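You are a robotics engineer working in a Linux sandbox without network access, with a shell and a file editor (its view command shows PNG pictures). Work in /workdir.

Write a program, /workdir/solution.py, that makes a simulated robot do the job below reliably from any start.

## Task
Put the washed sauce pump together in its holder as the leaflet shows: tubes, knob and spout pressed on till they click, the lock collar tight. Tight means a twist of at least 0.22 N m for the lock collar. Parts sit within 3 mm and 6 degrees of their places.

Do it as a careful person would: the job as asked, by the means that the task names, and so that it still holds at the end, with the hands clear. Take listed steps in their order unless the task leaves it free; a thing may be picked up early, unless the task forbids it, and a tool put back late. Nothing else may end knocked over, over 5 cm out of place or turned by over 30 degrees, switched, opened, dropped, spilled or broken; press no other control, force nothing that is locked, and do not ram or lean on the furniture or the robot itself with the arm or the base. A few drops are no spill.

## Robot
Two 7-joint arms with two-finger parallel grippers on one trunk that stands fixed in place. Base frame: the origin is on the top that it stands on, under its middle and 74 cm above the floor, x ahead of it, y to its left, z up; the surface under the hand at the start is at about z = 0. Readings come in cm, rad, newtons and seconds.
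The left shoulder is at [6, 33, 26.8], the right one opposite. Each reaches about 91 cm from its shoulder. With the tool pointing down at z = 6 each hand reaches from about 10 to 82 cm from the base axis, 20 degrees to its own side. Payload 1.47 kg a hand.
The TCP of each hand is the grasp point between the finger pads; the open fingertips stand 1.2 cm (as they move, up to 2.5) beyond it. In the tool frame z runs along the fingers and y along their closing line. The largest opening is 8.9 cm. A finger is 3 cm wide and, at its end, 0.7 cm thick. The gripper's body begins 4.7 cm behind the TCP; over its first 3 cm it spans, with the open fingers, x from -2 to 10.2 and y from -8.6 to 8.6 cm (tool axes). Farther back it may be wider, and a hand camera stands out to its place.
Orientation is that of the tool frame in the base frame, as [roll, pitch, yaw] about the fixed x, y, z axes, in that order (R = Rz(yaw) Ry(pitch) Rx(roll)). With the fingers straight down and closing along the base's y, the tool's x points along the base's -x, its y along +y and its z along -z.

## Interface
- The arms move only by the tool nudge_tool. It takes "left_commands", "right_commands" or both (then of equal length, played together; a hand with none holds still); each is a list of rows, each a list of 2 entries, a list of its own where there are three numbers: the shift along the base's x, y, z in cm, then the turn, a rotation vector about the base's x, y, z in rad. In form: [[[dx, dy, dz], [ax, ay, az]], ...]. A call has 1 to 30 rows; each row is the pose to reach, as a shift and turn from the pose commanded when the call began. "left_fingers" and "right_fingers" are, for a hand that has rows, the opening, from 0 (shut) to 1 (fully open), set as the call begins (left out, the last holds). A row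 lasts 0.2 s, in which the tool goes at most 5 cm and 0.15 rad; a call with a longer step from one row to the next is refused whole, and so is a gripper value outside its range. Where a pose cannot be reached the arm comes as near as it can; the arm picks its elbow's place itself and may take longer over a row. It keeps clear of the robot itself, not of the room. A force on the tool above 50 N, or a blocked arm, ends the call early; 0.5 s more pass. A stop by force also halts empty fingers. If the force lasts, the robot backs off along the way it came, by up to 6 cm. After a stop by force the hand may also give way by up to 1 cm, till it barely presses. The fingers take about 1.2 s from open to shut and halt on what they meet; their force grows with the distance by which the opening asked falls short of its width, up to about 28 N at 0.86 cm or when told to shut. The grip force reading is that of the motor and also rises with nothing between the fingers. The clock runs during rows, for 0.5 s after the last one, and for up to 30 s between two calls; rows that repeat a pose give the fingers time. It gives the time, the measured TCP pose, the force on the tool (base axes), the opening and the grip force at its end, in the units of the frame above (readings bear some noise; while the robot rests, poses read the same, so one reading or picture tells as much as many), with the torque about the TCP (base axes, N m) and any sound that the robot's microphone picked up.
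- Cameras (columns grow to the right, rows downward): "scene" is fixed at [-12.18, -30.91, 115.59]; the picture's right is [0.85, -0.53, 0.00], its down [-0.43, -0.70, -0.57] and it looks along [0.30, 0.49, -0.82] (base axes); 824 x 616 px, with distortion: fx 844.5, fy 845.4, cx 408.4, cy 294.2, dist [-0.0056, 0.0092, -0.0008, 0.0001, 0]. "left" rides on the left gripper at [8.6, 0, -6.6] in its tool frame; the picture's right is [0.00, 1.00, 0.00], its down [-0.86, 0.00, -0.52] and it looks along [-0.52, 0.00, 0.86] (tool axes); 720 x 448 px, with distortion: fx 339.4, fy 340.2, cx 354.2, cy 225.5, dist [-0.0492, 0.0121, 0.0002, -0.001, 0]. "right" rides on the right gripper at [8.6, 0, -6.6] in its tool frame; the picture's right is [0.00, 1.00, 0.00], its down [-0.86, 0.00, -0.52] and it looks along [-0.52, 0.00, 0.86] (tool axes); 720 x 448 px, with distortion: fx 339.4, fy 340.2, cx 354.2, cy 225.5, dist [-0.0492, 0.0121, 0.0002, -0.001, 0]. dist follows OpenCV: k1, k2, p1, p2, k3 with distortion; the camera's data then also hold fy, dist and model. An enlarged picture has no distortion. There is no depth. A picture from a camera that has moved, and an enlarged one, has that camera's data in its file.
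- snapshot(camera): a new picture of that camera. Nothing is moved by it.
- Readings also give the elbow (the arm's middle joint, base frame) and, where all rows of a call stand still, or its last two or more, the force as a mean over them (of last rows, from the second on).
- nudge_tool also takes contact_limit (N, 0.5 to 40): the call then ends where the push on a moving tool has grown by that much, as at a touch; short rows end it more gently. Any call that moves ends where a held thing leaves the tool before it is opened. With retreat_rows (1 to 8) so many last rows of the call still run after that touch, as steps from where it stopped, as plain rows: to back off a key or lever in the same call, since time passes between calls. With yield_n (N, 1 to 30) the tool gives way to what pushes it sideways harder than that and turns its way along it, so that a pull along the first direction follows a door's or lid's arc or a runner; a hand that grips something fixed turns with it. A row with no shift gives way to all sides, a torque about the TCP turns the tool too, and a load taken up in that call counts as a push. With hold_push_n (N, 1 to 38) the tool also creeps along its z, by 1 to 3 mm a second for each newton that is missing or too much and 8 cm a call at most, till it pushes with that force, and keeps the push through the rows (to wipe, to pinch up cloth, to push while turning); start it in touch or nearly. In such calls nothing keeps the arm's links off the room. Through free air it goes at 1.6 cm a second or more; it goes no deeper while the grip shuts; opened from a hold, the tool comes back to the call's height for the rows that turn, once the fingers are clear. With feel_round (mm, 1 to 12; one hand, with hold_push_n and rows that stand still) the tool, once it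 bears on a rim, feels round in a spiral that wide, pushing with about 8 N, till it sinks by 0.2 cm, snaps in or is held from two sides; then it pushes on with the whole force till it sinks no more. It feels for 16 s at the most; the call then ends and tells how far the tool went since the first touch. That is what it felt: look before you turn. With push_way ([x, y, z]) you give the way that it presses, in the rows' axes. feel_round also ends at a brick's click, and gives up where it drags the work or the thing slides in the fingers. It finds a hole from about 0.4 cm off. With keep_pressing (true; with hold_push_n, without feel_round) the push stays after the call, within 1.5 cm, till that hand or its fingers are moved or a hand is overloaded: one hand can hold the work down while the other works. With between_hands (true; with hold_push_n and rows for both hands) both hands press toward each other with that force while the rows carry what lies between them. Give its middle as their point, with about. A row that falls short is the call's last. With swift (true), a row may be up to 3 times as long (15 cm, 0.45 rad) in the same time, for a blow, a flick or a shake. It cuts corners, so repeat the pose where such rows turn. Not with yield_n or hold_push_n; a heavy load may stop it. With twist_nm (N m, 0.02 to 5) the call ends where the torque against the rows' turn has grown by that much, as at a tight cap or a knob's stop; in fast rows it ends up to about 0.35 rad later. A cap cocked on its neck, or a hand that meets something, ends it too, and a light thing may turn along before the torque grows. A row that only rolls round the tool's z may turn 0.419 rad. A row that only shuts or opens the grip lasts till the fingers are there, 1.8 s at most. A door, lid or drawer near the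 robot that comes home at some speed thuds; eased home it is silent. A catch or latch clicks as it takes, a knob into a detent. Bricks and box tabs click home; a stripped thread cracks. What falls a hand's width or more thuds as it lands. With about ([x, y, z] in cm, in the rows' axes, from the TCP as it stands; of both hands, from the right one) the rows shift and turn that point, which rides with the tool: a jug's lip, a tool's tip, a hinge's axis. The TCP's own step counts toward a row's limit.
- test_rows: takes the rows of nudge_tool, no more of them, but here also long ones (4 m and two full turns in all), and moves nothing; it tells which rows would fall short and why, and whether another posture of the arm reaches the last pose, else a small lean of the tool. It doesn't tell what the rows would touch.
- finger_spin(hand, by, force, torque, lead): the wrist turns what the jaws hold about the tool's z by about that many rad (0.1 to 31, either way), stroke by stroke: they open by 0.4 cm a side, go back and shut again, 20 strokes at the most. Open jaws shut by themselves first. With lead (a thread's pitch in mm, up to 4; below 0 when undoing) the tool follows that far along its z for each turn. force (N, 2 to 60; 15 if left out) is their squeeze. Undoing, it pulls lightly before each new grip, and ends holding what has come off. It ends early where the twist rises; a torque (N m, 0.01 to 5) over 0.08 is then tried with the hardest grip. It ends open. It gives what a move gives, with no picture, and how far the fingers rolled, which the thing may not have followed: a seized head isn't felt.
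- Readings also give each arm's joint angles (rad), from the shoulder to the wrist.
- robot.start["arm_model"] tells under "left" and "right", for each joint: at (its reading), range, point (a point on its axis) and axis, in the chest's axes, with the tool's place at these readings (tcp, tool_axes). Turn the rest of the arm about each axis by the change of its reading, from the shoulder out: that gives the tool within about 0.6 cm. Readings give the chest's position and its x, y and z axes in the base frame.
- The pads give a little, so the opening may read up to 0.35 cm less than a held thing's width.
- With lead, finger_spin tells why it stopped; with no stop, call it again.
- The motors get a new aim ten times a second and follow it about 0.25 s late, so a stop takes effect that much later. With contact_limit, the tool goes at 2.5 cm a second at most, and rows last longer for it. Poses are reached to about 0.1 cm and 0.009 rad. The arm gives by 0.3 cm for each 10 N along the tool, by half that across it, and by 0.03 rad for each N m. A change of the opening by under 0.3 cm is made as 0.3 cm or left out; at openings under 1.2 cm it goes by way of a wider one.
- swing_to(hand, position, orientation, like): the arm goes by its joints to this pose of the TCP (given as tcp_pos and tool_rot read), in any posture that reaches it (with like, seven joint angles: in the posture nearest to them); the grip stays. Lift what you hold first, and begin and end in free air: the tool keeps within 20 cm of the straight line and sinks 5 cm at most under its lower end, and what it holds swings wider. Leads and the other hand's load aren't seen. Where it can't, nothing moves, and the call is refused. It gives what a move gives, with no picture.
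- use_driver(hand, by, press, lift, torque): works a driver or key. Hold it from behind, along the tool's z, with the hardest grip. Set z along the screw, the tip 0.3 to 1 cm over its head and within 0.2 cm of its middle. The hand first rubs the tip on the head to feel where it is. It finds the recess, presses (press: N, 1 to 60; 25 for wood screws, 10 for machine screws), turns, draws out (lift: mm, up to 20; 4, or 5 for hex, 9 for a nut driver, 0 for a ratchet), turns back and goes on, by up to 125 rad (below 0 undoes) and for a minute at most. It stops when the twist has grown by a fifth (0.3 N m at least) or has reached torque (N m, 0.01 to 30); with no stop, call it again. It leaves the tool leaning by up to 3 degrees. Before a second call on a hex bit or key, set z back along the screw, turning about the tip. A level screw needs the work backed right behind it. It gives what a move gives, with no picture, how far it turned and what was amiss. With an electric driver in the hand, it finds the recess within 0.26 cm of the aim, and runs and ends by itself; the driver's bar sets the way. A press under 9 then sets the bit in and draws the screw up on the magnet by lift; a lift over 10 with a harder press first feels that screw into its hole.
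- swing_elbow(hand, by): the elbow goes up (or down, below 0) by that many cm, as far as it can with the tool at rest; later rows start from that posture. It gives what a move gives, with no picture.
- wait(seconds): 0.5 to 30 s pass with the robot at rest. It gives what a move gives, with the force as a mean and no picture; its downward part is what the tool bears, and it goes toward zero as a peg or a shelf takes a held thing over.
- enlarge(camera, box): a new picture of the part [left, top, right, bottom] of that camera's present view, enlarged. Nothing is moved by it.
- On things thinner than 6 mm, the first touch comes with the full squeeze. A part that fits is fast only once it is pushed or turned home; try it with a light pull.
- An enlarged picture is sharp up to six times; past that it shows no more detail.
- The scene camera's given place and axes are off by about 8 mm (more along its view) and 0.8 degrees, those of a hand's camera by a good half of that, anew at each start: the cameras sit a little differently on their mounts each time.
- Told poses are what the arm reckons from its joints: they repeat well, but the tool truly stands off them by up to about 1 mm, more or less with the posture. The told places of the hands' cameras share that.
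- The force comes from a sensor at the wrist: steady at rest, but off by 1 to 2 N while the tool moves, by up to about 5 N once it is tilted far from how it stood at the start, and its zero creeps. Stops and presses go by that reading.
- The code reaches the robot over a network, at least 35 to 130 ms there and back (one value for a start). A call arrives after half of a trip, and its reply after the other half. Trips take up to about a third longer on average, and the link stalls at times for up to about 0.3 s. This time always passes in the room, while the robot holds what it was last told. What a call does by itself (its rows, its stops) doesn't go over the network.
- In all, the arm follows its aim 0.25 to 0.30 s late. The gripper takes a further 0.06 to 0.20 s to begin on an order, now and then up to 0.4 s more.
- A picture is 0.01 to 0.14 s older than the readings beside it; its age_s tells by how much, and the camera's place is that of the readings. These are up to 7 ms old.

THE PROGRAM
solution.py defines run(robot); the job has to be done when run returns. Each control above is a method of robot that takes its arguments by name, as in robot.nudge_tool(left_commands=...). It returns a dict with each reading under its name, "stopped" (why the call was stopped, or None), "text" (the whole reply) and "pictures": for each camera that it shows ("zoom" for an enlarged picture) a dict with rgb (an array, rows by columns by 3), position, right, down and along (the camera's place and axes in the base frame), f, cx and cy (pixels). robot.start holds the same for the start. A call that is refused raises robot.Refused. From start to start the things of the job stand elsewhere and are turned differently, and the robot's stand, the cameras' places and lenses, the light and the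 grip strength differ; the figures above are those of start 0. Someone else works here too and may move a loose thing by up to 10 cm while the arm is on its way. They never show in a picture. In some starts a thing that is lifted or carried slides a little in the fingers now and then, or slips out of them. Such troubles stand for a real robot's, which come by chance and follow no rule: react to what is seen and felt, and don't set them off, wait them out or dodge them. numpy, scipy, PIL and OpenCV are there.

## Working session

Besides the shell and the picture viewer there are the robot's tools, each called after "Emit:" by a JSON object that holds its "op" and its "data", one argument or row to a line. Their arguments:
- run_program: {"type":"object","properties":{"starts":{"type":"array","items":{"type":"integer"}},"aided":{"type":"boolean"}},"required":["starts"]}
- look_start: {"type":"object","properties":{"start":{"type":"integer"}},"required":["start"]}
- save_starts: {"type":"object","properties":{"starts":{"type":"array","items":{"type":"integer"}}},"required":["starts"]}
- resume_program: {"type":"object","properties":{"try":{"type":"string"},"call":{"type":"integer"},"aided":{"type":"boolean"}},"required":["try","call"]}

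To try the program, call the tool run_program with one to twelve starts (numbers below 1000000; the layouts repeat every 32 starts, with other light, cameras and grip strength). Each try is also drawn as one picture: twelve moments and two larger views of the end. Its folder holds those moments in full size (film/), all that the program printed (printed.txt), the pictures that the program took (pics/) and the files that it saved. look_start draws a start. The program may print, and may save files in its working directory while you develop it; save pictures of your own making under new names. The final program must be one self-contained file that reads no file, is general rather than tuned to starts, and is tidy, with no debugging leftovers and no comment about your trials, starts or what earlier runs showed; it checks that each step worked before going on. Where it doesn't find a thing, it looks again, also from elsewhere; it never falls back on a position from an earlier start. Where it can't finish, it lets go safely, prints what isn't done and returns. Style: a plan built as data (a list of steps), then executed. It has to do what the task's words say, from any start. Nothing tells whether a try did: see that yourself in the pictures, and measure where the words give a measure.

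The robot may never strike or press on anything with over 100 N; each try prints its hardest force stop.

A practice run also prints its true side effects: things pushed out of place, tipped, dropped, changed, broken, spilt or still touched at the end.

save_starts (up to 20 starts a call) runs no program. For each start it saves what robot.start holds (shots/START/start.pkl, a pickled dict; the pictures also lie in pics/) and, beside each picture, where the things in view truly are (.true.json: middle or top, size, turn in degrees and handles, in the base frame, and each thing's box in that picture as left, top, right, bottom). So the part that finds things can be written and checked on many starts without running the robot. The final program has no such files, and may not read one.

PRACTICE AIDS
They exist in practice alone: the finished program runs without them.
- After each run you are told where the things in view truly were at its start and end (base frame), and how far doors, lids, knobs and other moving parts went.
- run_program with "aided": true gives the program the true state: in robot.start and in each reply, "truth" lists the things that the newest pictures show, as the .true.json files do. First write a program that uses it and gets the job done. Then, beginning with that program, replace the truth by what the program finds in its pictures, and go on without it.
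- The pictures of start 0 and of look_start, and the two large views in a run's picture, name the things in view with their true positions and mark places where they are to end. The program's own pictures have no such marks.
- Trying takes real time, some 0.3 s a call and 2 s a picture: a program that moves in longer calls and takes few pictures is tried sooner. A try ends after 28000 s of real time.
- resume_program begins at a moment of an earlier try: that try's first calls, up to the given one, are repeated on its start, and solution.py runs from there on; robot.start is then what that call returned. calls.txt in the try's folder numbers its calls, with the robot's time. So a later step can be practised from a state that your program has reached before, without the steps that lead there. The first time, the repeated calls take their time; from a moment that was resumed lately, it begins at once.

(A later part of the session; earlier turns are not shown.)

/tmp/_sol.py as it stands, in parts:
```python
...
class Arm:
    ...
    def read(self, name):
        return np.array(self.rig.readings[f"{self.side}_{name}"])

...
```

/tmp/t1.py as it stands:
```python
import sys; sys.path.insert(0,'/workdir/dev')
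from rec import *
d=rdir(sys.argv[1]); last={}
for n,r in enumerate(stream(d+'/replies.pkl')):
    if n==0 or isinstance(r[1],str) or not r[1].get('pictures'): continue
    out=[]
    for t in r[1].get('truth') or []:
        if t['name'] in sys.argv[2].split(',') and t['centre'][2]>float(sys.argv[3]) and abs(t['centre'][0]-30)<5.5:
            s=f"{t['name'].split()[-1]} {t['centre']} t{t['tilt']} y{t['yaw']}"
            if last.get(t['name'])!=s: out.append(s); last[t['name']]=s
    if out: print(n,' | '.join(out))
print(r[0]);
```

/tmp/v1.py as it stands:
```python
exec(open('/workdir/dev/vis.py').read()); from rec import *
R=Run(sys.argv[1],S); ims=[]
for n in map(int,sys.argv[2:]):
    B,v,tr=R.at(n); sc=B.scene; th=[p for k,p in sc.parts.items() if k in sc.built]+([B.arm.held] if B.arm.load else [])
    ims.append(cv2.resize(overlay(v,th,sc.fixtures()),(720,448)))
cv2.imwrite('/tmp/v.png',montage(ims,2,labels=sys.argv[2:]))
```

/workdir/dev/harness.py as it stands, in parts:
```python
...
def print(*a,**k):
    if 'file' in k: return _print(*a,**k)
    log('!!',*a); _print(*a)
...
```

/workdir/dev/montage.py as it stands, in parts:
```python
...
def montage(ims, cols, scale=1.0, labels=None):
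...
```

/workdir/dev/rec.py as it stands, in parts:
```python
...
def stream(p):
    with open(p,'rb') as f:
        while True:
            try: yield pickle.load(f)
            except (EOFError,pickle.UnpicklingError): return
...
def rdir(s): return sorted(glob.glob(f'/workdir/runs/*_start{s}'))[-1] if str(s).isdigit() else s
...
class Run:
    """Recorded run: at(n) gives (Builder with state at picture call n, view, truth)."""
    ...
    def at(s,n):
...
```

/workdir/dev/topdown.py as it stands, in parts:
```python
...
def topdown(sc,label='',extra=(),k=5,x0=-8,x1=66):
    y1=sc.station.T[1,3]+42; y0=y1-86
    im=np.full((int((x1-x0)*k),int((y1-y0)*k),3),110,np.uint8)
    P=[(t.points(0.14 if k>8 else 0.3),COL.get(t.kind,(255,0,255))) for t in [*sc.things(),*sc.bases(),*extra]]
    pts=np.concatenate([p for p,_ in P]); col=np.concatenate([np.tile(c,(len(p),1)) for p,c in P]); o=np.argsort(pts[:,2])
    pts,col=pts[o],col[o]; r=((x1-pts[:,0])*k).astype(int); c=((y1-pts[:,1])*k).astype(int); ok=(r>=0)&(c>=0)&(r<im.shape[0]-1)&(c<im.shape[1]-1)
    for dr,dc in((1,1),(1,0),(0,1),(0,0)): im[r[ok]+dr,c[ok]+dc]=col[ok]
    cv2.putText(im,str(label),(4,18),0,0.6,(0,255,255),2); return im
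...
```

```bash
cd /workdir && sed -n 697,760p runs/019_start164/log.txt | cut -c1-200; sed -n 1033,1110p runs/019_start164/log.txt | cut -c1-200
```

```text
== slide_on cover call 644 cpu 74
645 t842 nul 1 fingers=0.85 p 30.22 38.05 22.55 r 3.138 0.005 -1.567 F 0.1 0.0 -0.3 M -0.01 0.02 -0.01 w 7.59  
647 t843 nul 5  p 34.43 38.96 30.0 r -3.14 -0.003 -1.567 F 0.2 -0.1 -0.2 M 0.01 0.03 -0.01 w 7.59  
648 t848 swl 0  p 30.85 12.62 30.02 r 3.142 -0.004 1.1 F 0.2 0.0 0.3 M 0.0 0.03 -0.01 w 7.59  
650 t851 nul 10  p 30.73 12.71 8.85 r 3.142 -0.004 1.1 F 0.1 -0.1 0.3 M 0.02 0.01 0.0 w 7.59  
  APPROACH cover True w 5.6 open 7.6 tilt 0
652 enlarge camera=left box=[158, 117, 527, 346]
  fit cover q 0.92 moved [ 0.01 -0.02  0.  ] [ 0.1 -0.2  0. ] at [29.92 10.87  0.4 ] lean 0.2 err [ 0.12 -0.13  0.  ] tilt 0
  fit cover q 0.91 moved [-0. -0.  0.] [0. 0. 0.] at [29.92 10.87  0.4 ] lean 0.0 err [ 0.12 -0.13  0.  ] tilt 0
  shown cover 0.84 sight 0.65 views 1
653 t854 nul 2 limit=4 p 30.81 12.69 4.82 r 3.142 -0.004 1.1 F 0.1 0.0 0.1 M 0.01 0.03 0.0 w 7.59  
654 t856 nul 7 limit=4 p 30.87 12.67 2.37 r 3.142 -0.004 1.1 F 0.2 -0.1 -0.2 M 0.01 0.04 0.0 w 7.59  
655 t858 nul 1 fingers=0.52 p 30.86 12.68 2.38 r 3.142 -0.004 1.1 F 0.4 0.0 -0.1 M 0.0 0.06 0.0 w 5.61  
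657 enlarge camera=left box=[110, 167, 560, 447]
  fit cover q 0.86 moved [-0.09 -0.13  0.01] [-0.2  0.  -0.3] at [30.   10.74  0.38] lean 0.1 err [ 0.1  -0.16 -0.02] tilt 0
658 t859 nul 1  p 30.84 12.68 4.86 r 3.14 -0.004 1.1 F -0.3 0.0 0.3 M 0.0 -0.04 -0.01 w 5.61  
660 t865 nul 23  p 30.12 39.34 22.91 r -3.14 -0.007 -1.566 F 0.0 0.0 -0.7 M -0.02 0.0 0.0 w 5.61  
662 snapshot camera=left
  fit cover q 0.84 moved [ 0.01  0.01 -0.01] [0.1 0.  0. ] at [30.25 41.45 20.92] lean 0.2 err [0.15 0.15 0.02] tilt 0
  fit tube q 0.61 moved [ 0.05 -0.1   0.  ] [0.2 0.1 0. ] at [30.16 33.52  8.6 ] lean 0.2 err [0.26 0.12 0.  ] tilt 0
  fit barrel q 0.61 moved [0.03 0.03 0.  ] [-0.5 -0.1  0. ] at [30.21 38.36  7.54] lean 2.7 err [ 0.21  0.16 -0.06] tilt 3
663 t867 nul 3  p 30.13 34.33 19.79 r -3.14 -0.007 -1.578 F -0.1 0.1 -0.1 M -0.01 -0.01 0.0 w 5.61  
  LINEUP cover [0. 0. 0.] held [30.18 36.54 17.4 ] targets [30.2  36.54] [30.2  36.13] load y -0.03
664 t868 nul 4 limit=3 p 30.14 34.29 18.9 r -3.14 -0.007 -1.576 F 0.2 -0.5 -0.7 M 0.06 0.03 0.0 w 5.61  
665 t870 nul 4 limit=3 p 30.12 34.41 18.1 r -3.14 -0.007 -1.576 F 0.2 0.0 -0.5 M -0.01 0.03 -0.01 w 5.61  
666 t871 nul 3 limit=3 p 30.19 34.28 17.46 r -3.14 -0.007 -1.576 F -0.3 0.2 -0.3 M -0.03 -0.03 0.0 w 5.61  
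667 t872 nul 3 limit=3 p 30.13 34.35 16.83 r -3.141 -0.007 -1.578 F -1.5 0.2 1.5 M 0.03 0.06 -0.01 w 5.61  
668 t874 nul 4 limit=3 p 30.16 34.33 16.28 r -3.141 -0.007 -1.578 F -1.1 0.2 -1.5 M 0.06 0.09 -0.02 w 5.61 row 4: touch 
669 t875 nul 3  p 30.14 34.33 16.27 r -3.14 -0.007 -1.578 F -1.1 0.1 -0.6 M 0.01 0.09 -0.02 w 5.61  
670 t876 nul 3  p 30.13 34.33 16.16 r -3.14 -0.007 -1.578 F -1.6 0.5 0.1 M -0.06 0.02 -0.02 w 5.61  
671 t877 nul 3  p 30.1 34.35 15.96 r -3.14 -0.007 -1.578 F -0.1 -0.1 0.0 M 0.04 0.07 -0.01 w 5.61  
672 t878 nul 3 limit=3 p 30.1 34.32 15.83 r 3.141 -0.006 -1.58 F -0.4 2.8 -1.9 M 0.14 0.03 -0.01 w 5.61 row 3: touch 
673 t879 nul 3  p 30.12 34.33 15.83 r -3.14 -0.01 -1.579 F -1.3 3.3 0.2 M 0.14 0.09 -0.02 w 5.61  
674 t881 nul 3  p 30.11 34.36 15.75 r -3.138 -0.012 -1.581 F -0.5 1.3 0.4 M 0.01 0.05 -0.01 w 5.61  
675 t882 nul 3  p 30.05 34.44 15.59 r -3.138 -0.014 -1.579 F 0.1 0.0 -0.1 M -0.01 0.03 0.0 w 5.61  
676 t883 nul 3  p 30.06 34.35 15.44 r -3.138 -0.012 -1.58 F -0.1 0.5 -0.2 M 0.04 0.0 -0.01 w 5.61  
677 t884 nul 14 limit=3 p 30.07 34.35 15.42 r -3.138 -0.012 -1.58 F 0.8 1.0 -0.5 M 0.02 0.08 -0.01 w 5.61 row 2: touch 
678 t885 nul 3  p 30.06 34.36 15.31 r -3.138 -0.012 -1.58 F 0.1 0.3 -0.5 M 0.02 0.01 -0.01 w 5.61  
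679 t886 nul 3  p 30.04 34.35 15.19 r -3.138 -0.012 -1.58 F 0.2 0.0 -0.7 M 0.03 0.04 -0.01 w 5.61  
680 t888 nul 3  p 30.11 34.38 15.07 r -3.14 -0.014 -1.581 F -2.0 -0.2 0.6 M -0.01 -0.02 -0.02 w 5.61  
681 t889 nul 12 limit=3 p 30.1 34.35 15.03 r -3.138 -0.012 -1.58 F -0.7 0.5 -1.3 M 0.02 0.02 -0.02 w 5.61 row 2: touch 
682 t890 nul 3  p 30.1 34.34 14.92 r -3.138 -0.012 -1.58 F -0.2 0.0 -0.6 M 0.02 0.04 -0.01 w 5.61  
683 t891 nul 3  p 30.1 34.34 14.9 r -3.138 -0.012 -1.58 F -0.7 -0.3 1.8 M 0.05 0.0 -0.02 w 5.61  
684 t892 nul 3  p 30.11 34.34 14.89 r -3.14 -0.01 -1.58 F -1.7 -0.8 5.1 M 0.13 0.07 -0.01 w 5.61  
685 t893 nul 3  p 30.1 34.34 14.89 r -3.137 -0.009 -1.579 F -0.7 -0.6 6.5 M 0.19 0.07 -0.01 w 5.61  
686 t894 nul 3  p 30.1 34.33 14.88 r -3.138 -0.009 -1.579 F -1.6 -0.7 8.7 M 0.23 0.08 -0.01 w 5.61  
687 t896 nul 3  p 30.09 34.33 14.88 r -3.135 -0.007 -1.578 F -0.6 -0.3 10.1 M 0.26 0.08 0.0 w 5.61  
  LOWER cover False height 1.99 held [30.15 36.54] trim [-0.04  0.08  0.  ]
688 t897 nul 5  p 30.17 39.38 23.01 r -3.14 -0.011 -1.564 F 0.0 0.4 -0.7 M -0.06 -0.01 0.0 w 5.61  
690 snapshot camera=left
  fit cover q 0.84 moved [ 0.  0. -0.] [0. 0. 0.] at [30.28 41.44 20.98] lean 0.2 err [ 0.18  0.14 -0.02] tilt 0
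  fit tube q 0.62 moved [-0.02 -0.03  0.  ] [-0.1  0.   0. ] at [30.14 33.49  8.6 ] lean 0.3 err [0.24 0.09 0.  ] tilt 0
  fit barrel q 0.61 moved [-0.03  0.01  0.  ] [-0.3 -0.1 -0. ] at [30.18 38.38  7.54] lean 2.4 err [ 0.18  0.18 -0.06] tilt 3
691 t900 nul 3  p 30.09 34.27 19.84 r -3.14 -0.011 -1.572 F 0.0 0.4 -0.3 M -0.06 0.02 0.0 w 5.61  
  LINEUP cover [0. 0. 0.] held [30.13 36.47 17.44] targets [30.16 36.52] [30.16 36.17] load y -0.03
692 t901 nul 4 limit=3 p 30.15 34.3 18.92 r -3.14 -0.009 -1.572 F -0.3 -0.2 -0.8 M 0.03 -0.03 0.0 w 5.61  
693 t902 nul 4 limit=3 p 30.13 34.28 18.17 r -3.14 -0.011 -1.572 F 0.1 0.3 -0.7 M -0.05 0.02 0.0 w 5.61  
694 t904 nul 3 limit=3 p 30.15 34.38 17.48 r -3.14 -0.009 -1.572 F 0.2 0.2 -0.8 M -0.03 0.02 0.0 w 5.61  
695 t905 nul 3 limit=3 p 30.09 34.32 16.83 r -3.14 -0.009 -1.572 F 0.2 0.2 0.0 M 0.03 0.04 0.0 w 5.61  
696 t906 nul 4 limit=3 p 30.08 34.33 16.82 r -3.14 -0.009 -1.572 F -0.1 0.4 -0.1 M 0.0 0.05 0.0 w 5.61 row 2: touch 
697 t907 nul 3  p 30.08 34.34 16.8 r -3.14 -0.011 -1.572 F -1.0 0.8 2.1 M -0.04 0.05 -0.01 w 5.61  
698 t908 nul 3  p 30.07 34.33 16.55 r -3.14 -0.009 -1.572 F 0.3 0.2 -0.9 M 0.03 0.06 0.0 w 5.61  
699 t909 nul 3 limit=3 p 30.09 34.33 16.52 r -3.14 -0.009 -1.581 F -0.5 0.5 -0.5 M 0.08 0.04 -0.01 w 5.61 row 2: touch 
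700 t910 nul 3  p 30.13 34.38 16.41 r 3.142 -0.009 -1.581 F -1.4 -0.3 -0.5 M 0.02 0.06 -0.02 w 5.61  
== slide_on ring 1 call 943 cpu 78
944 t1281 nul 1 fingers=0.49 p 30.0 38.42 22.61 r 3.14 0.009 -0.957 F -0.3 0.3 0.4 M -0.04 -0.04 0.0 w 4.36  
946 t1286 nul 23  p 43.99 45.75 9.23 r -3.14 0.003 1.574 F -0.1 0.6 -0.1 M -0.08 -0.01 -0.01 w 4.36  
  APPROACH ring True w 2.6 open 4.4 tilt 0
948 enlarge camera=left box=[254, 158, 434, 270]
  fit ring q 0.84 moved [-0.05 -0.16 -0.13] [ 2.5 -0.1 -0.1] at [43.99 45.6   0.47] lean 2.5 err [ 0.19 -0.1  -0.13] tilt 0
  fit ring q 0.76 moved [0.01 0.1  0.  ] [ 0. -0. -0.] at [43.99 45.69  0.6 ] lean 0.0 err [ 0.19 -0.01  0.  ] tilt 0
  shown ring 0.74 sight 0.73 views 1
949 t1290 nul 2 limit=4 p 43.94 45.52 5.12 r 3.136 -0.042 1.574 F -0.7 0.5 -0.1 M -0.07 -0.09 -0.01 w 4.36  
950 t1292 nul 7 limit=4 p 43.95 45.49 2.62 r 3.136 -0.042 1.574 F -0.6 0.3 0.3 M -0.04 -0.07 -0.02 w 4.36  
951 t1293 nul 1 fingers=0.18 p 43.96 45.5 2.64 r 3.136 -0.042 1.574 F -0.7 0.6 0.4 M -0.08 -0.08 -0.02 w 2.53  
953 enlarge camera=left box=[228, 231, 447, 367]
  fit ring q 0.73 moved [-0.02 -0.18 -0.01] [-0.1 -0.  -0. ] at [44.11 45.52  0.45] lean 2.5 err [ 0.21 -0.18 -0.15] tilt 0
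954 t1295 nul 1  p 43.94 45.48 5.11 r 3.136 -0.042 1.574 F -0.7 0.5 -0.2 M -0.07 -0.09 -0.02 w 2.53  
956 t1301 nul 27  p 30.14 38.33 24.35 r 3.14 0.002 -1.567 F -0.6 0.4 0.1 M -0.05 -0.08 -0.01 w 2.53  
958 enlarge camera=left box=[179, 172, 497, 370]
  fit ring q 0.83 moved [0.01 0.   0.  ] [ 0.4 -0.  -0. ] at [30.28 38.42 22.18] lean 0.5 err [ 0.18  0.22 -0.12] tilt 2
  fit plunger q 0.78 moved [ 0.01  0.08 -0.  ] [-0.6  0.1 -0. ] at [30.15 38.37 13.6 ] lean 1.3 err [ 0.15 -0.03 -0.  ] tilt 0
959 t1304 nul 2  p 30.07 38.34 24.23 r -3.14 -0.007 -1.565 F -0.2 0.1 -0.3 M 0.0 -0.03 -0.01 w 2.53  
  LINEUP ring 1 [0. 0. 0.] held [30.1  38.51 21.46] targets [30.15 38.49] load y -0.02
960 t1305 nul 4 limit=3 p 30.11 38.33 23.3 r 3.141 -0.007 -1.565 F -0.1 0.7 -0.4 M -0.09 -0.02 -0.01 w 2.53  
961 t1306 nul 4 limit=3 p 30.12 38.33 22.47 r 3.141 -0.007 -1.565 F -0.5 0.7 -0.2 M -0.1 -0.07 0.0 w 2.53  
962 t1308 nul 3 limit=3 p 30.14 38.33 21.8 r 3.141 -0.007 -1.565 F -0.2 0.5 -0.4 M -0.07 -0.02 -0.01 w 2.53  
963 t1309 nul 28 limit=3 p 30.15 38.29 21.2 r 3.141 -0.007 -1.565 F -0.2 0.4 0.3 M -0.04 -0.04 -0.01 w 2.53 row 5: touch 
964 t1310 nul 3  p 30.16 38.29 21.2 r -3.14 -0.007 -1.565 F -0.5 0.3 2.5 M -0.05 -0.02 0.0 w 2.53  
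965 t1311 nul 3  p 30.2 38.31 21.2 r -3.14 -0.007 -1.565 F -0.8 0.8 4.7 M -0.11 -0.03 0.0 w 2.53  
966 t1312 nul 3  p 30.18 38.3 21.2 r -3.138 -0.007 -1.565 F -0.7 0.7 6.1 M -0.1 -0.01 0.0 w 2.53  
967 t1314 nul 3  p 30.14 38.34 21.2 r -3.135 -0.007 -1.565 F -0.6 0.1 9.3 M -0.04 -0.02 -0.01 w 2.53  
968 t1315 nul 3  p 30.22 38.36 21.21 r -3.134 -0.005 -1.565 F -0.9 0.1 11.3 M -0.02 0.04 -0.01 w 2.53  
  LOWER ring 1 False height 5.44 held [30.26 38.53] trim [ 0.02 -0.02  0.  ]
969 t1316 nul 3  p 30.14 38.35 24.38 r -3.141 -0.007 -1.571 F 0.0 0.5 -0.5 M -0.07 0.01 -0.02 w 2.53  
971 enlarge camera=left box=[178, 173, 496, 370]
  fit ring q 0.84 moved [0. 0. 0.] [ 0.3 -0.  -0. ] at [30.24 38.4  22.21] lean 0.4 err [ 0.14  0.2  -0.19] tilt 2
  fit plunger q 0.80 moved [-0.03 -0.01  0.  ] [ 0.1 -0.1  0. ] at [30.13 38.36 13.6 ] lean 1.1 err [ 0.13 -0.04 -0.  ] tilt 0
972 t1318 nul 2  p 30.13 38.35 24.18 r 3.141 -0.007 -1.574 F -0.6 0.4 -0.2 M -0.05 -0.09 -0.01 w 2.53  
  LINEUP ring 1 [0. 0. 0.] held [30.15 38.52 21.41] targets [30.12 38.46] load y -0.02
973 t1320 nul 4 limit=3 p 30.07 38.33 23.29 r 3.141 -0.007 -1.574 F -0.5 0.7 -0.1 M -0.1 -0.07 -0.01 w 2.53  
974 t1321 nul 4 limit=3 p 30.09 38.32 22.46 r 3.141 -0.007 -1.574 F -0.5 0.7 -0.2 M -0.09 -0.06 -0.01 w 2.53  
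975 t1322 nul 3 limit=3 p 30.12 38.31 21.84 r 3.141 -0.007 -1.574 F -0.5 0.9 -0.5 M -0.12 -0.07 -0.01 w 2.53  
976 t1324 nul 28 limit=3 p 30.05 38.29 21.15 r 3.141 -0.007 -1.574 F -0.7 0.7 0.3 M -0.03 -0.08 -0.01 w 2.53 row 5: touch 
977 t1325 nul 3  p 30.07 38.3 21.13 r -3.14 -0.005 -1.574 F -0.8 1.0 2.0 M 0.0 -0.13 0.0 w 2.53  
978 t1326 nul 3  p 30.07 38.36 21.05 r -3.14 -0.005 -1.574 F -0.8 1.6 3.6 M 0.01 -0.06 -0.01 w 2.53  
979 t1328 nul 3  p 30.06 38.32 21.06 r -3.14 -0.004 -1.574 F -0.6 2.6 4.4 M 0.06 -0.04 -0.01 w 2.53  
980 t1329 nul 3  p 30.05 38.38 21.0 r -3.138 -0.004 -1.574 F -0.7 2.2 6.6 M 0.08 -0.03 0.0 w 2.53  
981 t1330 nul 3  p 29.98 38.36 20.56 r 3.141 -0.007 -1.574 F -0.6 0.7 0.1 M -0.08 -0.08 -0.01 w 2.53  
982 t1331 nul 23 limit=3 p 30.08 38.32 20.22 r -3.138 -0.014 -1.565 F -0.7 1.1 0.0 M -0.05 -0.06 -0.01 w 2.53 row 4: touch 
983 t1332 nul 3  p 30.07 38.32 20.1 r -3.138 -0.016 -1.565 F -0.5 0.8 -0.3 M -0.04 -0.06 -0.02 w 2.53  
984 t1334 nul 3  p 30.06 38.34 20.0 r -3.138 -0.016 -1.565 F -0.2 0.9 -0.4 M -0.07 -0.02 -0.01 w 2.53  
985 t1335 nul 3  p 30.08 38.33 19.87 r -3.138 -0.016 -1.565 F 0.1 0.9 0.3 M -0.07 0.02 -0.01 w 2.53  
986 t1336 nul 20 limit=3 p 30.06 38.32 19.11 r 3.137 -0.017 -1.575 F 0.2 2.5 -0.1 M -0.14 0.04 -0.01 w 2.53 row 5: touch 
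987 t1338 nul 3  p 30.03 38.35 19.01 r 3.137 -0.017 -1.575 F 0.2 1.6 0.5 M -0.12 0.01 -0.01 w 2.53  
988 t1339 nul 3  p 30.03 38.35 18.87 r 3.137 -0.017 -1.575 F -0.7 1.0 -0.1 M -0.06 -0.09 -0.01 w 2.53  
989 t1340 nul 3  p 30.07 38.39 18.76 r 3.137 -0.017 -1.575 F -0.4 1.1 -0.5 M -0.13 -0.05 0.0 w 2.53  
990 t1342 nul 16 limit=3 p 30.01 38.37 17.95 r -3.138 -0.009 -1.571 F -0.3 1.4 -0.4 M -0.04 -0.01 -0.01 w 2.53 row 5: touch 
991 t1343 nul 3  p 29.95 38.38 17.88 r -3.136 -0.009 -1.569 F 0.7 2.0 0.3 M 0.0 -0.1 -0.01 w 2.53  
992 t1344 nul 3  p 30.04 38.42 17.78 r -3.138 -0.011 -1.569 F -0.6 0.9 -0.1 M -0.11 -0.08 -0.01 w 2.53  
993 t1345 nul 3  p 30.04 38.4 17.68 r -3.138 -0.011 -1.571 F -0.6 0.5 -0.6 M -0.06 -0.09 -0.01 w 2.53  
  LOWER ring 1 True height 1.91 held [30.07 38.56] trim [-0.06  0.1   0.  ]
994 t1346 nul 3  p 30.07 38.41 17.45 r -3.138 -0.011 -1.571 F -0.1 0.9 -0.6 M -0.09 0.0 -0.01 w 2.53  
995 t1347 nul 3  p 30.07 38.4 17.38 r -3.138 -0.011 -1.571 F -0.6 1.1 -0.1 M -0.11 -0.08 -0.01 w 2.53  
996 t1348 nul 3  p 30.0 38.4 17.13 r -3.138 -0.009 -1.569 F -0.3 1.2 0.0 M -0.01 -0.06 -0.01 w 2.53  
997 t1350 nul 3  p 30.1 38.44 17.03 r -3.138 -0.011 -1.571 F -0.7 0.5 -0.1 M -0.04 -0.09 -0.01 w 2.53  
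998 t1351 nul 3  p 30.03 38.4 16.93 r -3.138 -0.011 -1.571 F -0.4 0.9 -0.2 M -0.05 -0.06 -0.01 w 2.53  
999 t1352 nul 3  p 30.04 38.41 16.7 r -3.138 -0.011 -1.571 F -0.4 0.9 -0.4 M -0.06 -0.06 -0.01 w 2.53  
1000 t1353 nul 3  p 30.01 38.43 16.58 r -3.138 -0.011 -1.571 F -0.1 0.8 0.1 M -0.04 -0.02 -0.01 w 2.53  
1001 t1354 nul 3  p 30.14 38.46 16.49 r -3.138 -0.009 -1.571 F -1.5 1.2 0.2 M -0.04 -0.03 -0.01 w 2.53  
1002 t1356 nul 3  p 30.0 38.55 16.28 r -3.138 -0.011 -1.571 F -0.4 0.9 -0.1 M -0.13 -0.05 -0.01 w 2.53  
1003 t1357 nul 3  p 30.04 38.46 16.18 r -3.138 -0.011 -1.571 F -0.6 1.2 -0.1 M -0.1 -0.07 0.0 w 2.53  
1004 t1358 nul 3  p 30.13 38.49 15.96 r -3.138 -0.011 -1.571 F -0.4 1.2 -0.1 M -0.09 -0.02 -0.01 w 2.53  
1005 t1359 nul 3  p 29.99 38.58 15.85 r -3.138 -0.011 -1.571 F -0.4 0.8 -0.3 M -0.11 -0.05 -0.01 w 2.53  
1006 t1360 nul 3  p 30.08 38.54 15.71 r -3.138 -0.011 -1.569 F 0.2 0.6 -0.4 M -0.07 0.02 -0.01 w 2.53  
1007 t1361 nul 1  p 30.08 38.54 15.72 r -3.138 -0.011 -1.569 F 0.2 0.3 -0.3 M -0.03 0.03 -0.01 w 2.53  
1008 t1362 nul 1 fingers=0.42 p 30.08 38.48 15.79 r -3.138 -0.011 -1.569 F 0.0 0.6 -0.2 M -0.07 0.0 -0.01 w 3.76  
1009 t1363 nul 2  p 30.07 38.49 22.66 r -3.136 -0.009 -1.571 F -0.2 0.6 0.6 M -0.07 -0.04 0.0 w 3.76  
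1011 enlarge camera=left box=[253, 160, 433, 272]
  fit ring q 0.77 moved [ 0.01 -0.16 -0.  ] [0. 0. 0.] at [30.13 38.54 13.6 ] lean 0.0 err [ 0.13  0.04 -0.  ] tilt 0
  shown ring 0.63 sight 0.46 views 1
== slide_on ring 2 call 1011 cpu 79
```

```bash
cd /workdir && grep -n "^==" runs/019_start165/log.txt | head -12; awk 'NR>=112 && NR<=175' runs/019_start165/log.txt | cut -c1-200
```

```text
1:== survey the table call 0 cpu 1
50:== clear_foot the foot call 65 cpu 43
51:== drop_in ball 1 call 65 cpu 43
82:== drop_in ball 2 call 90 cpu 45
115:== lay_ready cover call 118 cpu 46
256:== lay_ready cover call 239 cpu 57
257:== lay_ready barrel call 239 cpu 57
282:== lay_ready barrel call 252 cpu 84
306:== lay_ready barrel call 264 cpu 110
330:== lay_ready barrel call 276 cpu 135
354:== lay_ready barrel call 288 cpu 160
378:== lay_ready barrel call 300 cpu 186
118 enlarge camera=left box=[242, 166, 422, 278]
  fit ball q 0.71 moved [-0.11 -0.11 -0.  ] [ 0. -0.  0.] at [29.78 -1.71  3.3 ] lean 0.0 err [-0.12 -0.11 -0.  ] tilt 95
  shown ball 0.68 sight 0.50 views 1
== lay_ready cover call 118 cpu 46
119 t159 nul 2  p 29.82 -0.31 14.51 r -3.14 0.0 -1.569 F 0.2 0.1 0.5 M -0.01 0.04 0.01 w 2.44  
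120 t160 nul 1 fingers=0.71 p 29.82 -0.32 14.51 r -3.14 0.0 -1.569 F 0.0 0.2 1.0 M -0.03 0.01 0.01 w 6.24  
122 t163 nul 9  p 45.53 2.28 9.97 r 3.127 0.002 -1.808 F 0.1 0.3 0.7 M -0.04 0.01 0.0 w 6.24  
  APPROACH cover False w 5.6 open 6.3 tilt 1
124 enlarge camera=left box=[154, 161, 513, 384]
  fit cover q 0.90 moved [-0.07  0.05 -0.05] [-0.  -0.6 -0. ] at [46.32  6.24  1.52] lean 0.1 err [-0.08 -0.06 -0.08] tilt 0
  fit cover q 0.47 moved [0.12 0.19 0.  ] [-0.   0.  -0.1] at [46.44  6.43  1.2 ] lean 0.0 err [ 0.04  0.13 -0.4 ] tilt 0
  shown cover 0.82 sight 0.64 views 1
125 t166 nul 2 limit=4 p 45.36 2.37 5.98 r 3.135 0.004 -1.808 F -0.4 0.3 0.7 M -0.05 -0.06 0.02 w 6.24  
126 t168 nul 7 limit=4 p 45.38 2.36 3.45 r 3.135 0.005 -1.808 F -0.1 -0.2 0.6 M 0.03 -0.01 0.02 w 6.24  
127 t169 nul 1 fingers=0.52 p 45.37 2.37 3.43 r 3.138 -0.005 -1.808 F -0.1 0.1 0.8 M -0.03 -0.01 0.01 w 5.64  
128 t170 nul 1  p 45.28 2.31 5.99 r 3.14 0.0 -1.808 F -0.6 -0.3 0.2 M 0.02 -0.07 0.01 w 5.64  
130 t176 nul 22  p 46.31 35.3 3.79 r 3.14 -0.005 -0.016 F 0.0 0.4 0.2 M -0.06 -0.02 0.01 w 5.64  
132 enlarge camera=left box=[151, 233, 495, 447]
  fit cover q 0.87 moved [-0.1   0.12  0.05] [-0.1  0.2 -0.8] at [42.05 35.13  1.86] lean 0.2 err [-0.15 -0.17 -0.14] tilt 1
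133 t178 nul 1  p 46.39 35.17 3.46 r 3.14 -0.012 -0.002 F 0.1 0.1 0.3 M 0.0 0.0 0.01 w 5.64  
134 t180 nul 10 limit=2.5 p 46.41 35.09 2.3 r 3.14 -0.012 -0.002 F 0.0 0.4 0.3 M -0.05 -0.01 0.01 w 5.64 row 8: touch 
135 t181 nul 1 fingers=0.81 p 46.41 35.09 2.29 r 3.14 -0.012 -0.002 F 0.0 -0.1 0.5 M 0.02 0.01 0.01 w 7.23  
136 t182 nul 3  p 46.35 35.11 8.87 r 3.14 -0.014 -0.002 F 0.5 -0.3 1.0 M 0.04 0.07 0.01 w 7.23  
138 enlarge camera=left box=[154, 164, 513, 387]
  fit cover q 0.94 moved [-0.05 -0.26 -0.09] [ 0.  -0.1  0.3] at [42.24 34.97  0.31] lean 0.1 err [-0.16 -0.13 -0.09] tilt 0
  fit cover q 0.87 moved [ 0.05 -0.    0.  ] [ 0. -0.  0.] at [42.29 34.96  0.4 ] lean 0.0 err [-0.11 -0.14  0.  ] tilt 0
  shown cover 0.87 sight 0.65 views 1
139 t185 nul 2  p 46.31 35.15 14.6 r 3.14 -0.014 -0.002 F 0.1 0.1 0.4 M -0.01 0.0 0.01 w 7.23  
140 t186 nul 1 fingers=0.85 p 46.31 35.18 14.58 r 3.14 -0.014 -0.002 F 0.0 -0.1 0.4 M 0.01 0.01 0.01 w 7.64  
142 t188 nul 5  p 43.42 34.93 8.89 r -3.135 0.003 -0.009 F 0.3 -0.1 0.9 M 0.02 0.04 0.01 w 7.64  
  APPROACH cover False w 5.6 open 7.6 tilt 0
144 enlarge camera=left box=[130, 98, 538, 351]
  fit cover q 0.94 moved [ 0.01  0.   -0.01] [ 0.  -0.1 -0. ] at [42.25 34.97  0.3 ] lean 0.2 err [-0.15 -0.13 -0.1 ] tilt 0
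  fit cover q 0.84 moved [ 0.06 -0.01  0.  ] [ 0. -0. -0.] at [42.31 34.96  0.4 ] lean 0.0 err [-0.09 -0.14  0.  ] tilt 0
  shown cover 0.85 sight 0.65 views 1
145 t191 nul 2 limit=4 p 43.42 34.96 4.89 r -3.135 0.002 -0.009 F 0.2 -0.3 0.8 M 0.06 0.02 0.01 w 7.64  
146 t193 nul 7 limit=4 p 43.43 34.95 2.37 r -3.135 0.002 -0.009 F 0.0 0.1 0.8 M 0.0 0.0 0.01 w 7.64  
147 t195 nul 1 fingers=0.52 p 43.43 34.95 2.37 r -3.137 0.002 -0.009 F 0.0 0.0 0.9 M 0.0 -0.01 0.01 w 5.59  
148 t195 nul 1  p 43.36 35.0 4.93 r -3.137 0.002 -0.009 F 0.0 0.0 0.3 M 0.01 0.0 0.0 w 5.59  
150 t197 nul 4  p 41.21 35.8 3.94 r -3.135 0.009 -0.248 F 0.0 0.4 0.4 M -0.05 0.0 0.01 w 5.59  
152 enlarge camera=left box=[78, 144, 566, 447]
  fit cover q 0.90 moved [0.14 0.03 0.03] [ 0.   0.4 -0.1] at [40.02 35.9   1.92] lean 0.5 err [-0.18 -0.2  -0.08] tilt 0
153 t199 nul 1  p 41.13 35.68 3.66 r -3.133 0.0 -0.248 F 0.0 0.0 0.2 M 0.01 0.01 0.02 w 5.59  
154 t201 nul 10 limit=2.5 p 41.14 35.61 2.36 r -3.134 0.002 -0.248 F 0.5 0.2 1.0 M -0.05 0.01 0.02 w 5.59 row 9: touch 
155 t202 nul 1 fingers=0.81 p 41.11 35.71 2.38 r -3.133 0.0 -0.248 F 0.1 0.0 0.4 M 0.01 0.02 0.01 w 7.15  
156 t204 nul 3  p 41.08 35.69 8.94 r -3.133 -0.002 -0.248 F -0.2 0.1 0.9 M -0.01 -0.03 0.0 w 7.15  
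158 enlarge camera=left box=[127, 94, 540, 351]
  fit cover q 0.92 moved [-0.13 -0.23 -0.1 ] [ 0.  -0.3 -0.1] at [39.99 35.75  0.3 ] lean 0.3 err [-0.11 -0.15 -0.1 ] tilt 0
  fit cover q 0.83 moved [ 0.06 -0.02  0.  ] [-0.  -0.  -0.1] at [40.05 35.72  0.4 ] lean 0.0 err [-0.05 -0.18  0.  ] tilt 0
  shown cover 0.88 sight 0.65 views 1
159 t207 nul 2  p 41.09 35.66 14.5 r -3.133 -0.002 -0.248 F 0.1 -0.3 0.2 M 0.04 0.02 0.01 w 7.15  
160 t208 nul 1 fingers=0.85 p 41.08 35.64 14.48 r -3.133 0.0 -0.248 F 0.2 -0.1 0.3 M 0.01 0.03 0.0 w 7.57  
162 t210 nul 5  p 41.09 35.49 8.86 r 3.141 -0.002 -0.248 F -0.2 0.0 0.8 M -0.02 -0.02 0.0 w 7.57  
  APPROACH cover False w 5.6 open 7.6 tilt 0
164 enlarge camera=left box=[128, 97, 538, 352]
  fit cover q 0.93 moved [-0.01 -0.01  0.01] [-0.  0.  0.] at [39.99 35.74  0.3 ] lean 0.3 err [-0.11 -0.16 -0.1 ] tilt 0
  fit cover q 0.85 moved [ 0.06 -0.02  0.  ] [ 0. -0. -0.] at [40.04 35.72  0.4 ] lean 0.0 err [-0.06 -0.18  0.  ] tilt 0
  shown cover 0.88 sight 0.65 views 1
165 t213 nul 2 limit=4 p 41.1 35.57 4.94 r 3.141 -0.003 -0.248 F 0.0 0.0 0.9 M 0.01 0.0 0.02 w 7.57  
166 t214 nul 1  p 41.11 35.45 4.83 r 3.141 -0.003 -0.248 F 0.1 -0.2 1.0 M 0.04 0.01 0.01 w 7.57  
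167 t216 nul 7 limit=4 p 41.12 35.54 2.42 r 3.141 -0.003 -0.248 F -0.1 -0.1 0.7 M 0.02 -0.01 0.0 w 7.57  
168 t217 nul 1 fingers=0.52 p 41.08 35.54 2.38 r 3.141 -0.003 -0.248 F 0.2 0.1 0.3 M -0.02 0.04 0.0 w 5.59  
169 t218 nul 1  p 41.09 35.59 4.87 r 3.141 -0.002 -0.246 F 0.0 0.0 0.3 M 0.01 0.01 0.01 w 5.59  
171 t220 nul 4  p 41.35 36.46 3.99 r 3.138 -0.002 -0.014 F 0.2 -0.1 0.2 M 0.02 0.03 0.01 w 5.59  
```

```bash
cd /workdir && cat > /tmp/td1.py <<'E'
__m=__name__; __name__="x"; exec(open("/workdir/dev/topdown.py").read()); __name__=__m
from rec import *
R=Run(sys.argv[1],S); ims=[]
for n in map(int,sys.argv[2:]):
    n=min(R.states,key=lambda k:abs(k-n))
    B,v,tr=R.at(n); ims.append(topdown(B.scene,n,[B.arm.held] if B.arm.load else [],k=7))
cv2.imwrite('/tmp/td.png',montage(ims,min(3,len(ims))))
E
cp /tmp/td1.py /tmp/v1.py /tmp/t1.py /tmp/chk.py dev/; python /tmp/td1.py 165 120 140 160 180 200 238
```

```text
(no output)
```

View /tmp/td.png

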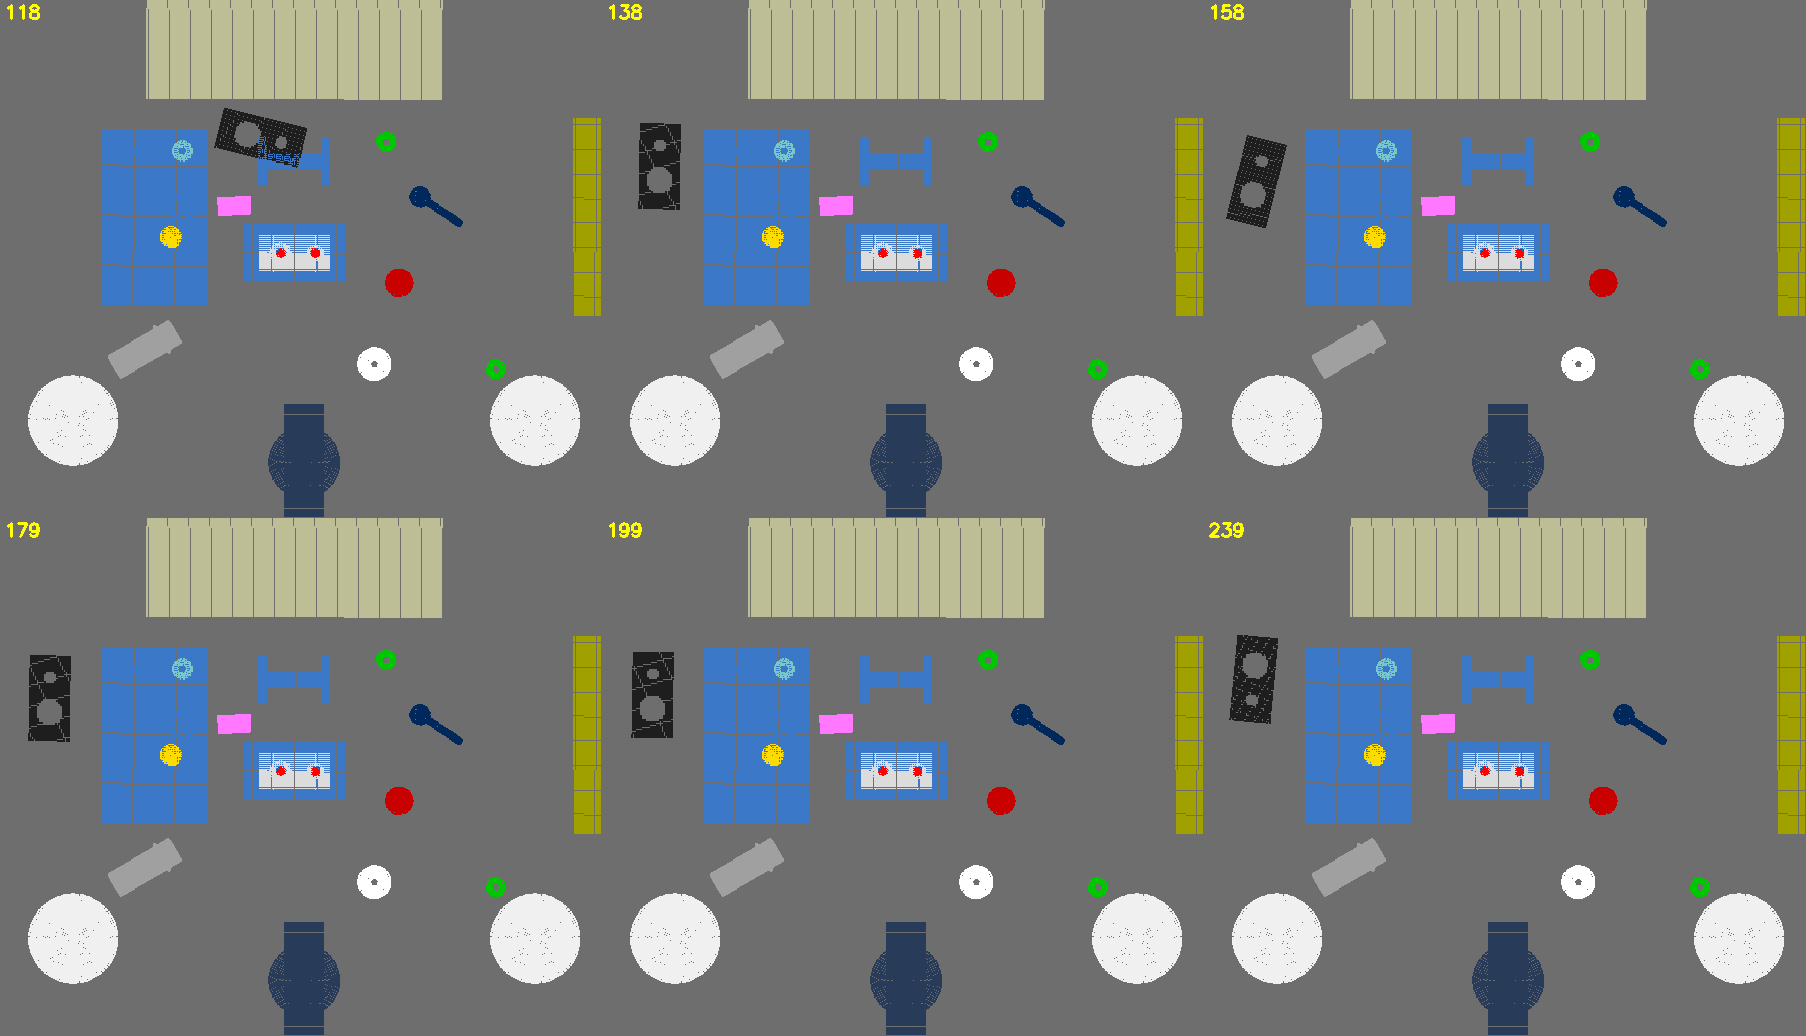

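```bash
cd /workdir && awk 'NR>=228 && NR<=285' runs/019_start165/log.txt | cut -c1-200; python - <<'E'
import sys; sys.path.insert(0,'/workdir/dev')
from rec import *
R=list(stream(rdir(165)+'/replies.pkl'))
for n in (226,228,229,230,232,236,237,240,241,242,243):
    r=R[n][1]
    if isinstance(r,dict) and 'left_joint angles' in r: print(n,R[n][0],r['left_joint angles'],r['left_tcp_pos'])
print(R[0]['arm_model']['left']['range'])
E
```

```text
219 enlarge camera=left box=[122, 94, 539, 354]
  fit cover q 0.93 moved [-0.22 -0.21 -0.1 ] [-0.1 -0.3  0.2] at [45.53 36.    0.3 ] lean 0.3 err [-0.07 -0.2  -0.1 ] tilt 0
  fit cover q 0.84 moved [ 0.06 -0.02  0.  ] [ 0. -0. -0.] at [45.59 35.98  0.4 ] lean 0.0 err [-0.01 -0.22  0.  ] tilt 0
  shown cover 0.88 sight 0.65 views 1
220 t273 nul 2  p 46.55 35.93 14.5 r 3.14 -0.015 -0.224 F 0.1 0.3 0.5 M -0.04 0.02 0.01 w 7.15  
221 t274 nul 1 fingers=0.85 p 46.57 35.92 14.51 r 3.14 -0.014 -0.224 F 0.4 0.3 0.5 M -0.04 0.06 0.0 w 7.57  
223 t276 nul 5  p 44.35 36.24 8.89 r 3.138 -0.005 -0.223 F 0.2 -0.3 0.8 M 0.04 0.03 0.01 w 7.57  
  APPROACH cover False w 5.6 open 7.6 tilt 0
225 enlarge camera=left box=[99, 38, 560, 325]
  fit cover q 0.90 moved [ 0.02 -0.    0.04] [ 0.1  0.1 -0. ] at [45.56 36.    0.34] lean 0.3 err [-0.04 -0.2  -0.06] tilt 0
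  fit cover q 0.85 moved [ 0.03 -0.01  0.  ] [-0.  0.  0.] at [45.59 35.99  0.4 ] lean 0.0 err [-0.01 -0.21  0.  ] tilt 0
  shown cover 0.79 sight 0.65 views 1
226 t279 nul 2 limit=4 p 44.46 36.27 4.94 r 3.136 0.003 -0.223 F -0.3 0.0 0.6 M 0.01 -0.03 0.01 w 7.57  
227 t281 nul 7 limit=4 p 44.45 36.26 2.48 r 3.136 0.002 -0.223 F 0.4 -0.4 0.6 M 0.06 0.05 0.01 w 7.57  
228 t282 nul 1 fingers=0.52 p 44.47 36.27 2.5 r 3.138 0.002 -0.223 F 0.2 -0.1 1.6 M 0.02 -0.1 0.03 w 5.59  
229 t283 nul 1  p 44.38 36.21 4.91 r 3.136 0.003 -0.223 F 0.0 0.0 0.1 M 0.01 0.02 0.0 w 5.59  
231 t290 nul 28  p 44.21 36.2 4.02 r 3.14 0.002 3.045 F 0.0 -0.1 0.3 M 0.0 0.01 0.01 w 5.59  
233 enlarge camera=left box=[0, 47, 644, 447]
  fit cover q 0.89 moved [-0.07 -0.06 -0.04] [-0.2 -0.  -0. ] at [42.98 36.26  1.87] lean 0.1 err [-0.02 -0.04 -0.03] tilt 0
234 t292 nul 1  p 44.33 36.28 3.75 r 3.129 0.002 3.046 F 0.0 0.0 0.1 M 0.01 0.0 0.01 w 5.59  
235 t294 nul 10 limit=2.5 p 44.31 36.28 2.5 r 3.131 0.002 3.046 F -0.4 0.1 0.9 M -0.02 -0.09 0.01 w 5.59 row 8: touch 
236 t295 nul 1 fingers=0.81 p 44.31 36.28 2.49 r 3.131 0.002 3.046 F -0.3 -0.1 0.7 M 0.02 -0.04 0.01 w 7.12  
237 t296 nul 3  p 44.27 36.27 9.02 r 3.131 0.003 3.046 F 0.2 -0.1 0.6 M 0.02 0.03 0.0 w 7.12  
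239 enlarge camera=left box=[94, 34, 559, 323]
  fit cover q 0.93 moved [ 0.08  0.01 -0.08] [ 0.   0.1 -0.1] at [43.12 36.35  0.32] lean 0.1 err [ 0.02 -0.05 -0.08] tilt 0
  fit cover q 0.88 moved [-0.05  0.    0.  ] [-0. -0.  0.] at [43.07 36.35  0.4 ] lean 0.0 err [-0.03 -0.05  0.  ] tilt 0
  shown cover 0.80 sight 0.64 views 1
!! lay_ready cover: the cover could not be laid ready
== lay_ready cover call 239 cpu 57
== lay_ready barrel call 239 cpu 57
240 t299 nul 2  p 44.2 36.22 14.55 r 3.129 0.003 3.046 F 0.3 0.0 0.9 M -0.01 0.05 0.0 w 7.12  
241 t301 nul 1 fingers=0.63 p 44.22 36.22 14.5 r 3.129 0.003 3.046 F 0.0 0.1 0.5 M 0.0 0.0 0.0 w 5.64  
  APPROACH barrel False None
242 t306 nul 1 fingers=0.34 p 44.22 36.22 14.49 r 3.129 0.003 3.046 F 0.1 -0.3 0.7 M 0.04 0.02 0.0 w 3.04  
  APPROACH plunger False None
243 t312 nul 1 fingers=0.48 p 44.22 36.22 14.49 r 3.129 0.003 3.046 F 0.0 -0.1 0.5 M 0.01 0.01 0.0 w 4.32  
244 t313 nul 1 fingers=0.36 p 44.22 36.22 14.48 r 3.129 0.003 3.046 F 0.0 -0.1 0.8 M 0.01 0.01 0.0 w 3.25  
245 t315 nul 1 fingers=0.42 p 44.22 36.22 14.48 r 3.129 0.003 3.046 F -0.1 -0.1 0.7 M 0.02 -0.01 0.0 w 3.72  
246 t316 nul 1 fingers=0.51 p 44.22 36.22 14.47 r 3.129 0.003 3.046 F -0.1 0.1 0.7 M -0.02 -0.01 0.01 w 4.52  
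  APPROACH spring False None
247 t319 nul 1 fingers=0.4 p 44.21 36.22 14.47 r 3.129 0.003 3.046 F -0.1 -0.1 0.7 M 0.01 -0.01 0.01 w 3.64  
  APPROACH tube False None
248 t323 nul 1 fingers=0.85 p 44.21 36.22 14.47 r 3.129 0.003 3.046 F 0.0 -0.2 0.6 M 0.02 0.0 0.01 w 7.64  
  APPROACH cover False None
249 t326 nul 1 fingers=0.52 p 44.21 36.22 14.46 r 3.129 0.003 3.046 F 0.2 0.1 0.4 M -0.01 0.02 0.01 w 4.63  
  APPROACH ring False None
  APPROACH spout False None
250 t332 nul 1 fingers=0.65 p 44.21 36.22 14.46 r 3.129 0.003 3.046 F 0.0 0.1 0.9 M -0.02 0.0 0.0 w 5.85  
  APPROACH knob False None
251 t336 nul 1 fingers=0.75 p 44.21 36.23 14.45 r 3.129 0.003 3.046 F 0.0 -0.1 0.7 M 0.03 0.0 0.01 w 6.71  
  APPROACH collar False None
252 t339 nul 1 fingers=0.52 p 44.21 36.23 14.55 r 3.129 0.003 3.046 F 0.0 -0.3 0.6 M 0.06 0.01 0.01 w 4.63  
  APPROACH ring False None
!! lay_ready barrel: no grasp was found for the ring
== lay_ready barrel call 252 cpu 84
253 t342 nul 1 fingers=0.63 p 44.21 36.23 14.54 r 3.129 0.003 3.046 F 0.2 -0.3 0.5 M 0.06 0.04 0.01 w 5.64  
  APPROACH barrel False None
254 t348 nul 1 fingers=0.34 p 44.21 36.23 14.54 r 3.129 0.003 3.046 F 0.0 -0.2 0.7 M 0.03 0.0 0.01 w 3.04  
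226 nudge_tool [0.483, 0.091, -0.559, 2.548, 0.103, 0.524, -0.386] [44.46, 36.27, 4.94]
228 nudge_tool [0.459, 0.176, -0.517, 2.552, 0.209, 0.449, -0.464] [44.47, 36.27, 2.5]
229 nudge_tool [0.482, 0.089, -0.557, 2.552, 0.101, 0.522, -0.384] [44.38, 36.21, 4.91]
232 wait [0.74, 0.138, -0.796, 2.564, 0.206, 0.487, 2.812] [44.21, 36.2, 4.02]
236 nudge_tool [0.707, 0.204, -0.744, 2.559, 0.298, 0.445, 2.749] [44.31, 36.28, 2.49]
237 nudge_tool [0.775, -0.073, -0.862, 2.541, -0.108, 0.646, 3.046] [44.27, 36.27, 9.02]
240 nudge_tool [0.356, -0.192, -0.431, 2.484, -0.122, 0.831, 3.06] [44.2, 36.22, 14.55]
241 nudge_tool [0.358, -0.19, -0.433, 2.484, -0.122, 0.829, 3.06] [44.22, 36.22, 14.5]
242 nudge_tool [0.358, -0.19, -0.433, 2.484, -0.122, 0.827, 3.06] [44.22, 36.22, 14.49]
243 nudge_tool [0.358, -0.188, -0.433, 2.484, -0.122, 0.827, 3.06] [44.22, 36.22, 14.49]
[[-3.05433, 3.05433], [-2.02458, 2.05949], [-3.05433, 3.05433], [-0.05236, 3.15905], [-3.05433, 3.05433], [-1.65806, 3.10669], [-3.05433, 3.05433]]
```

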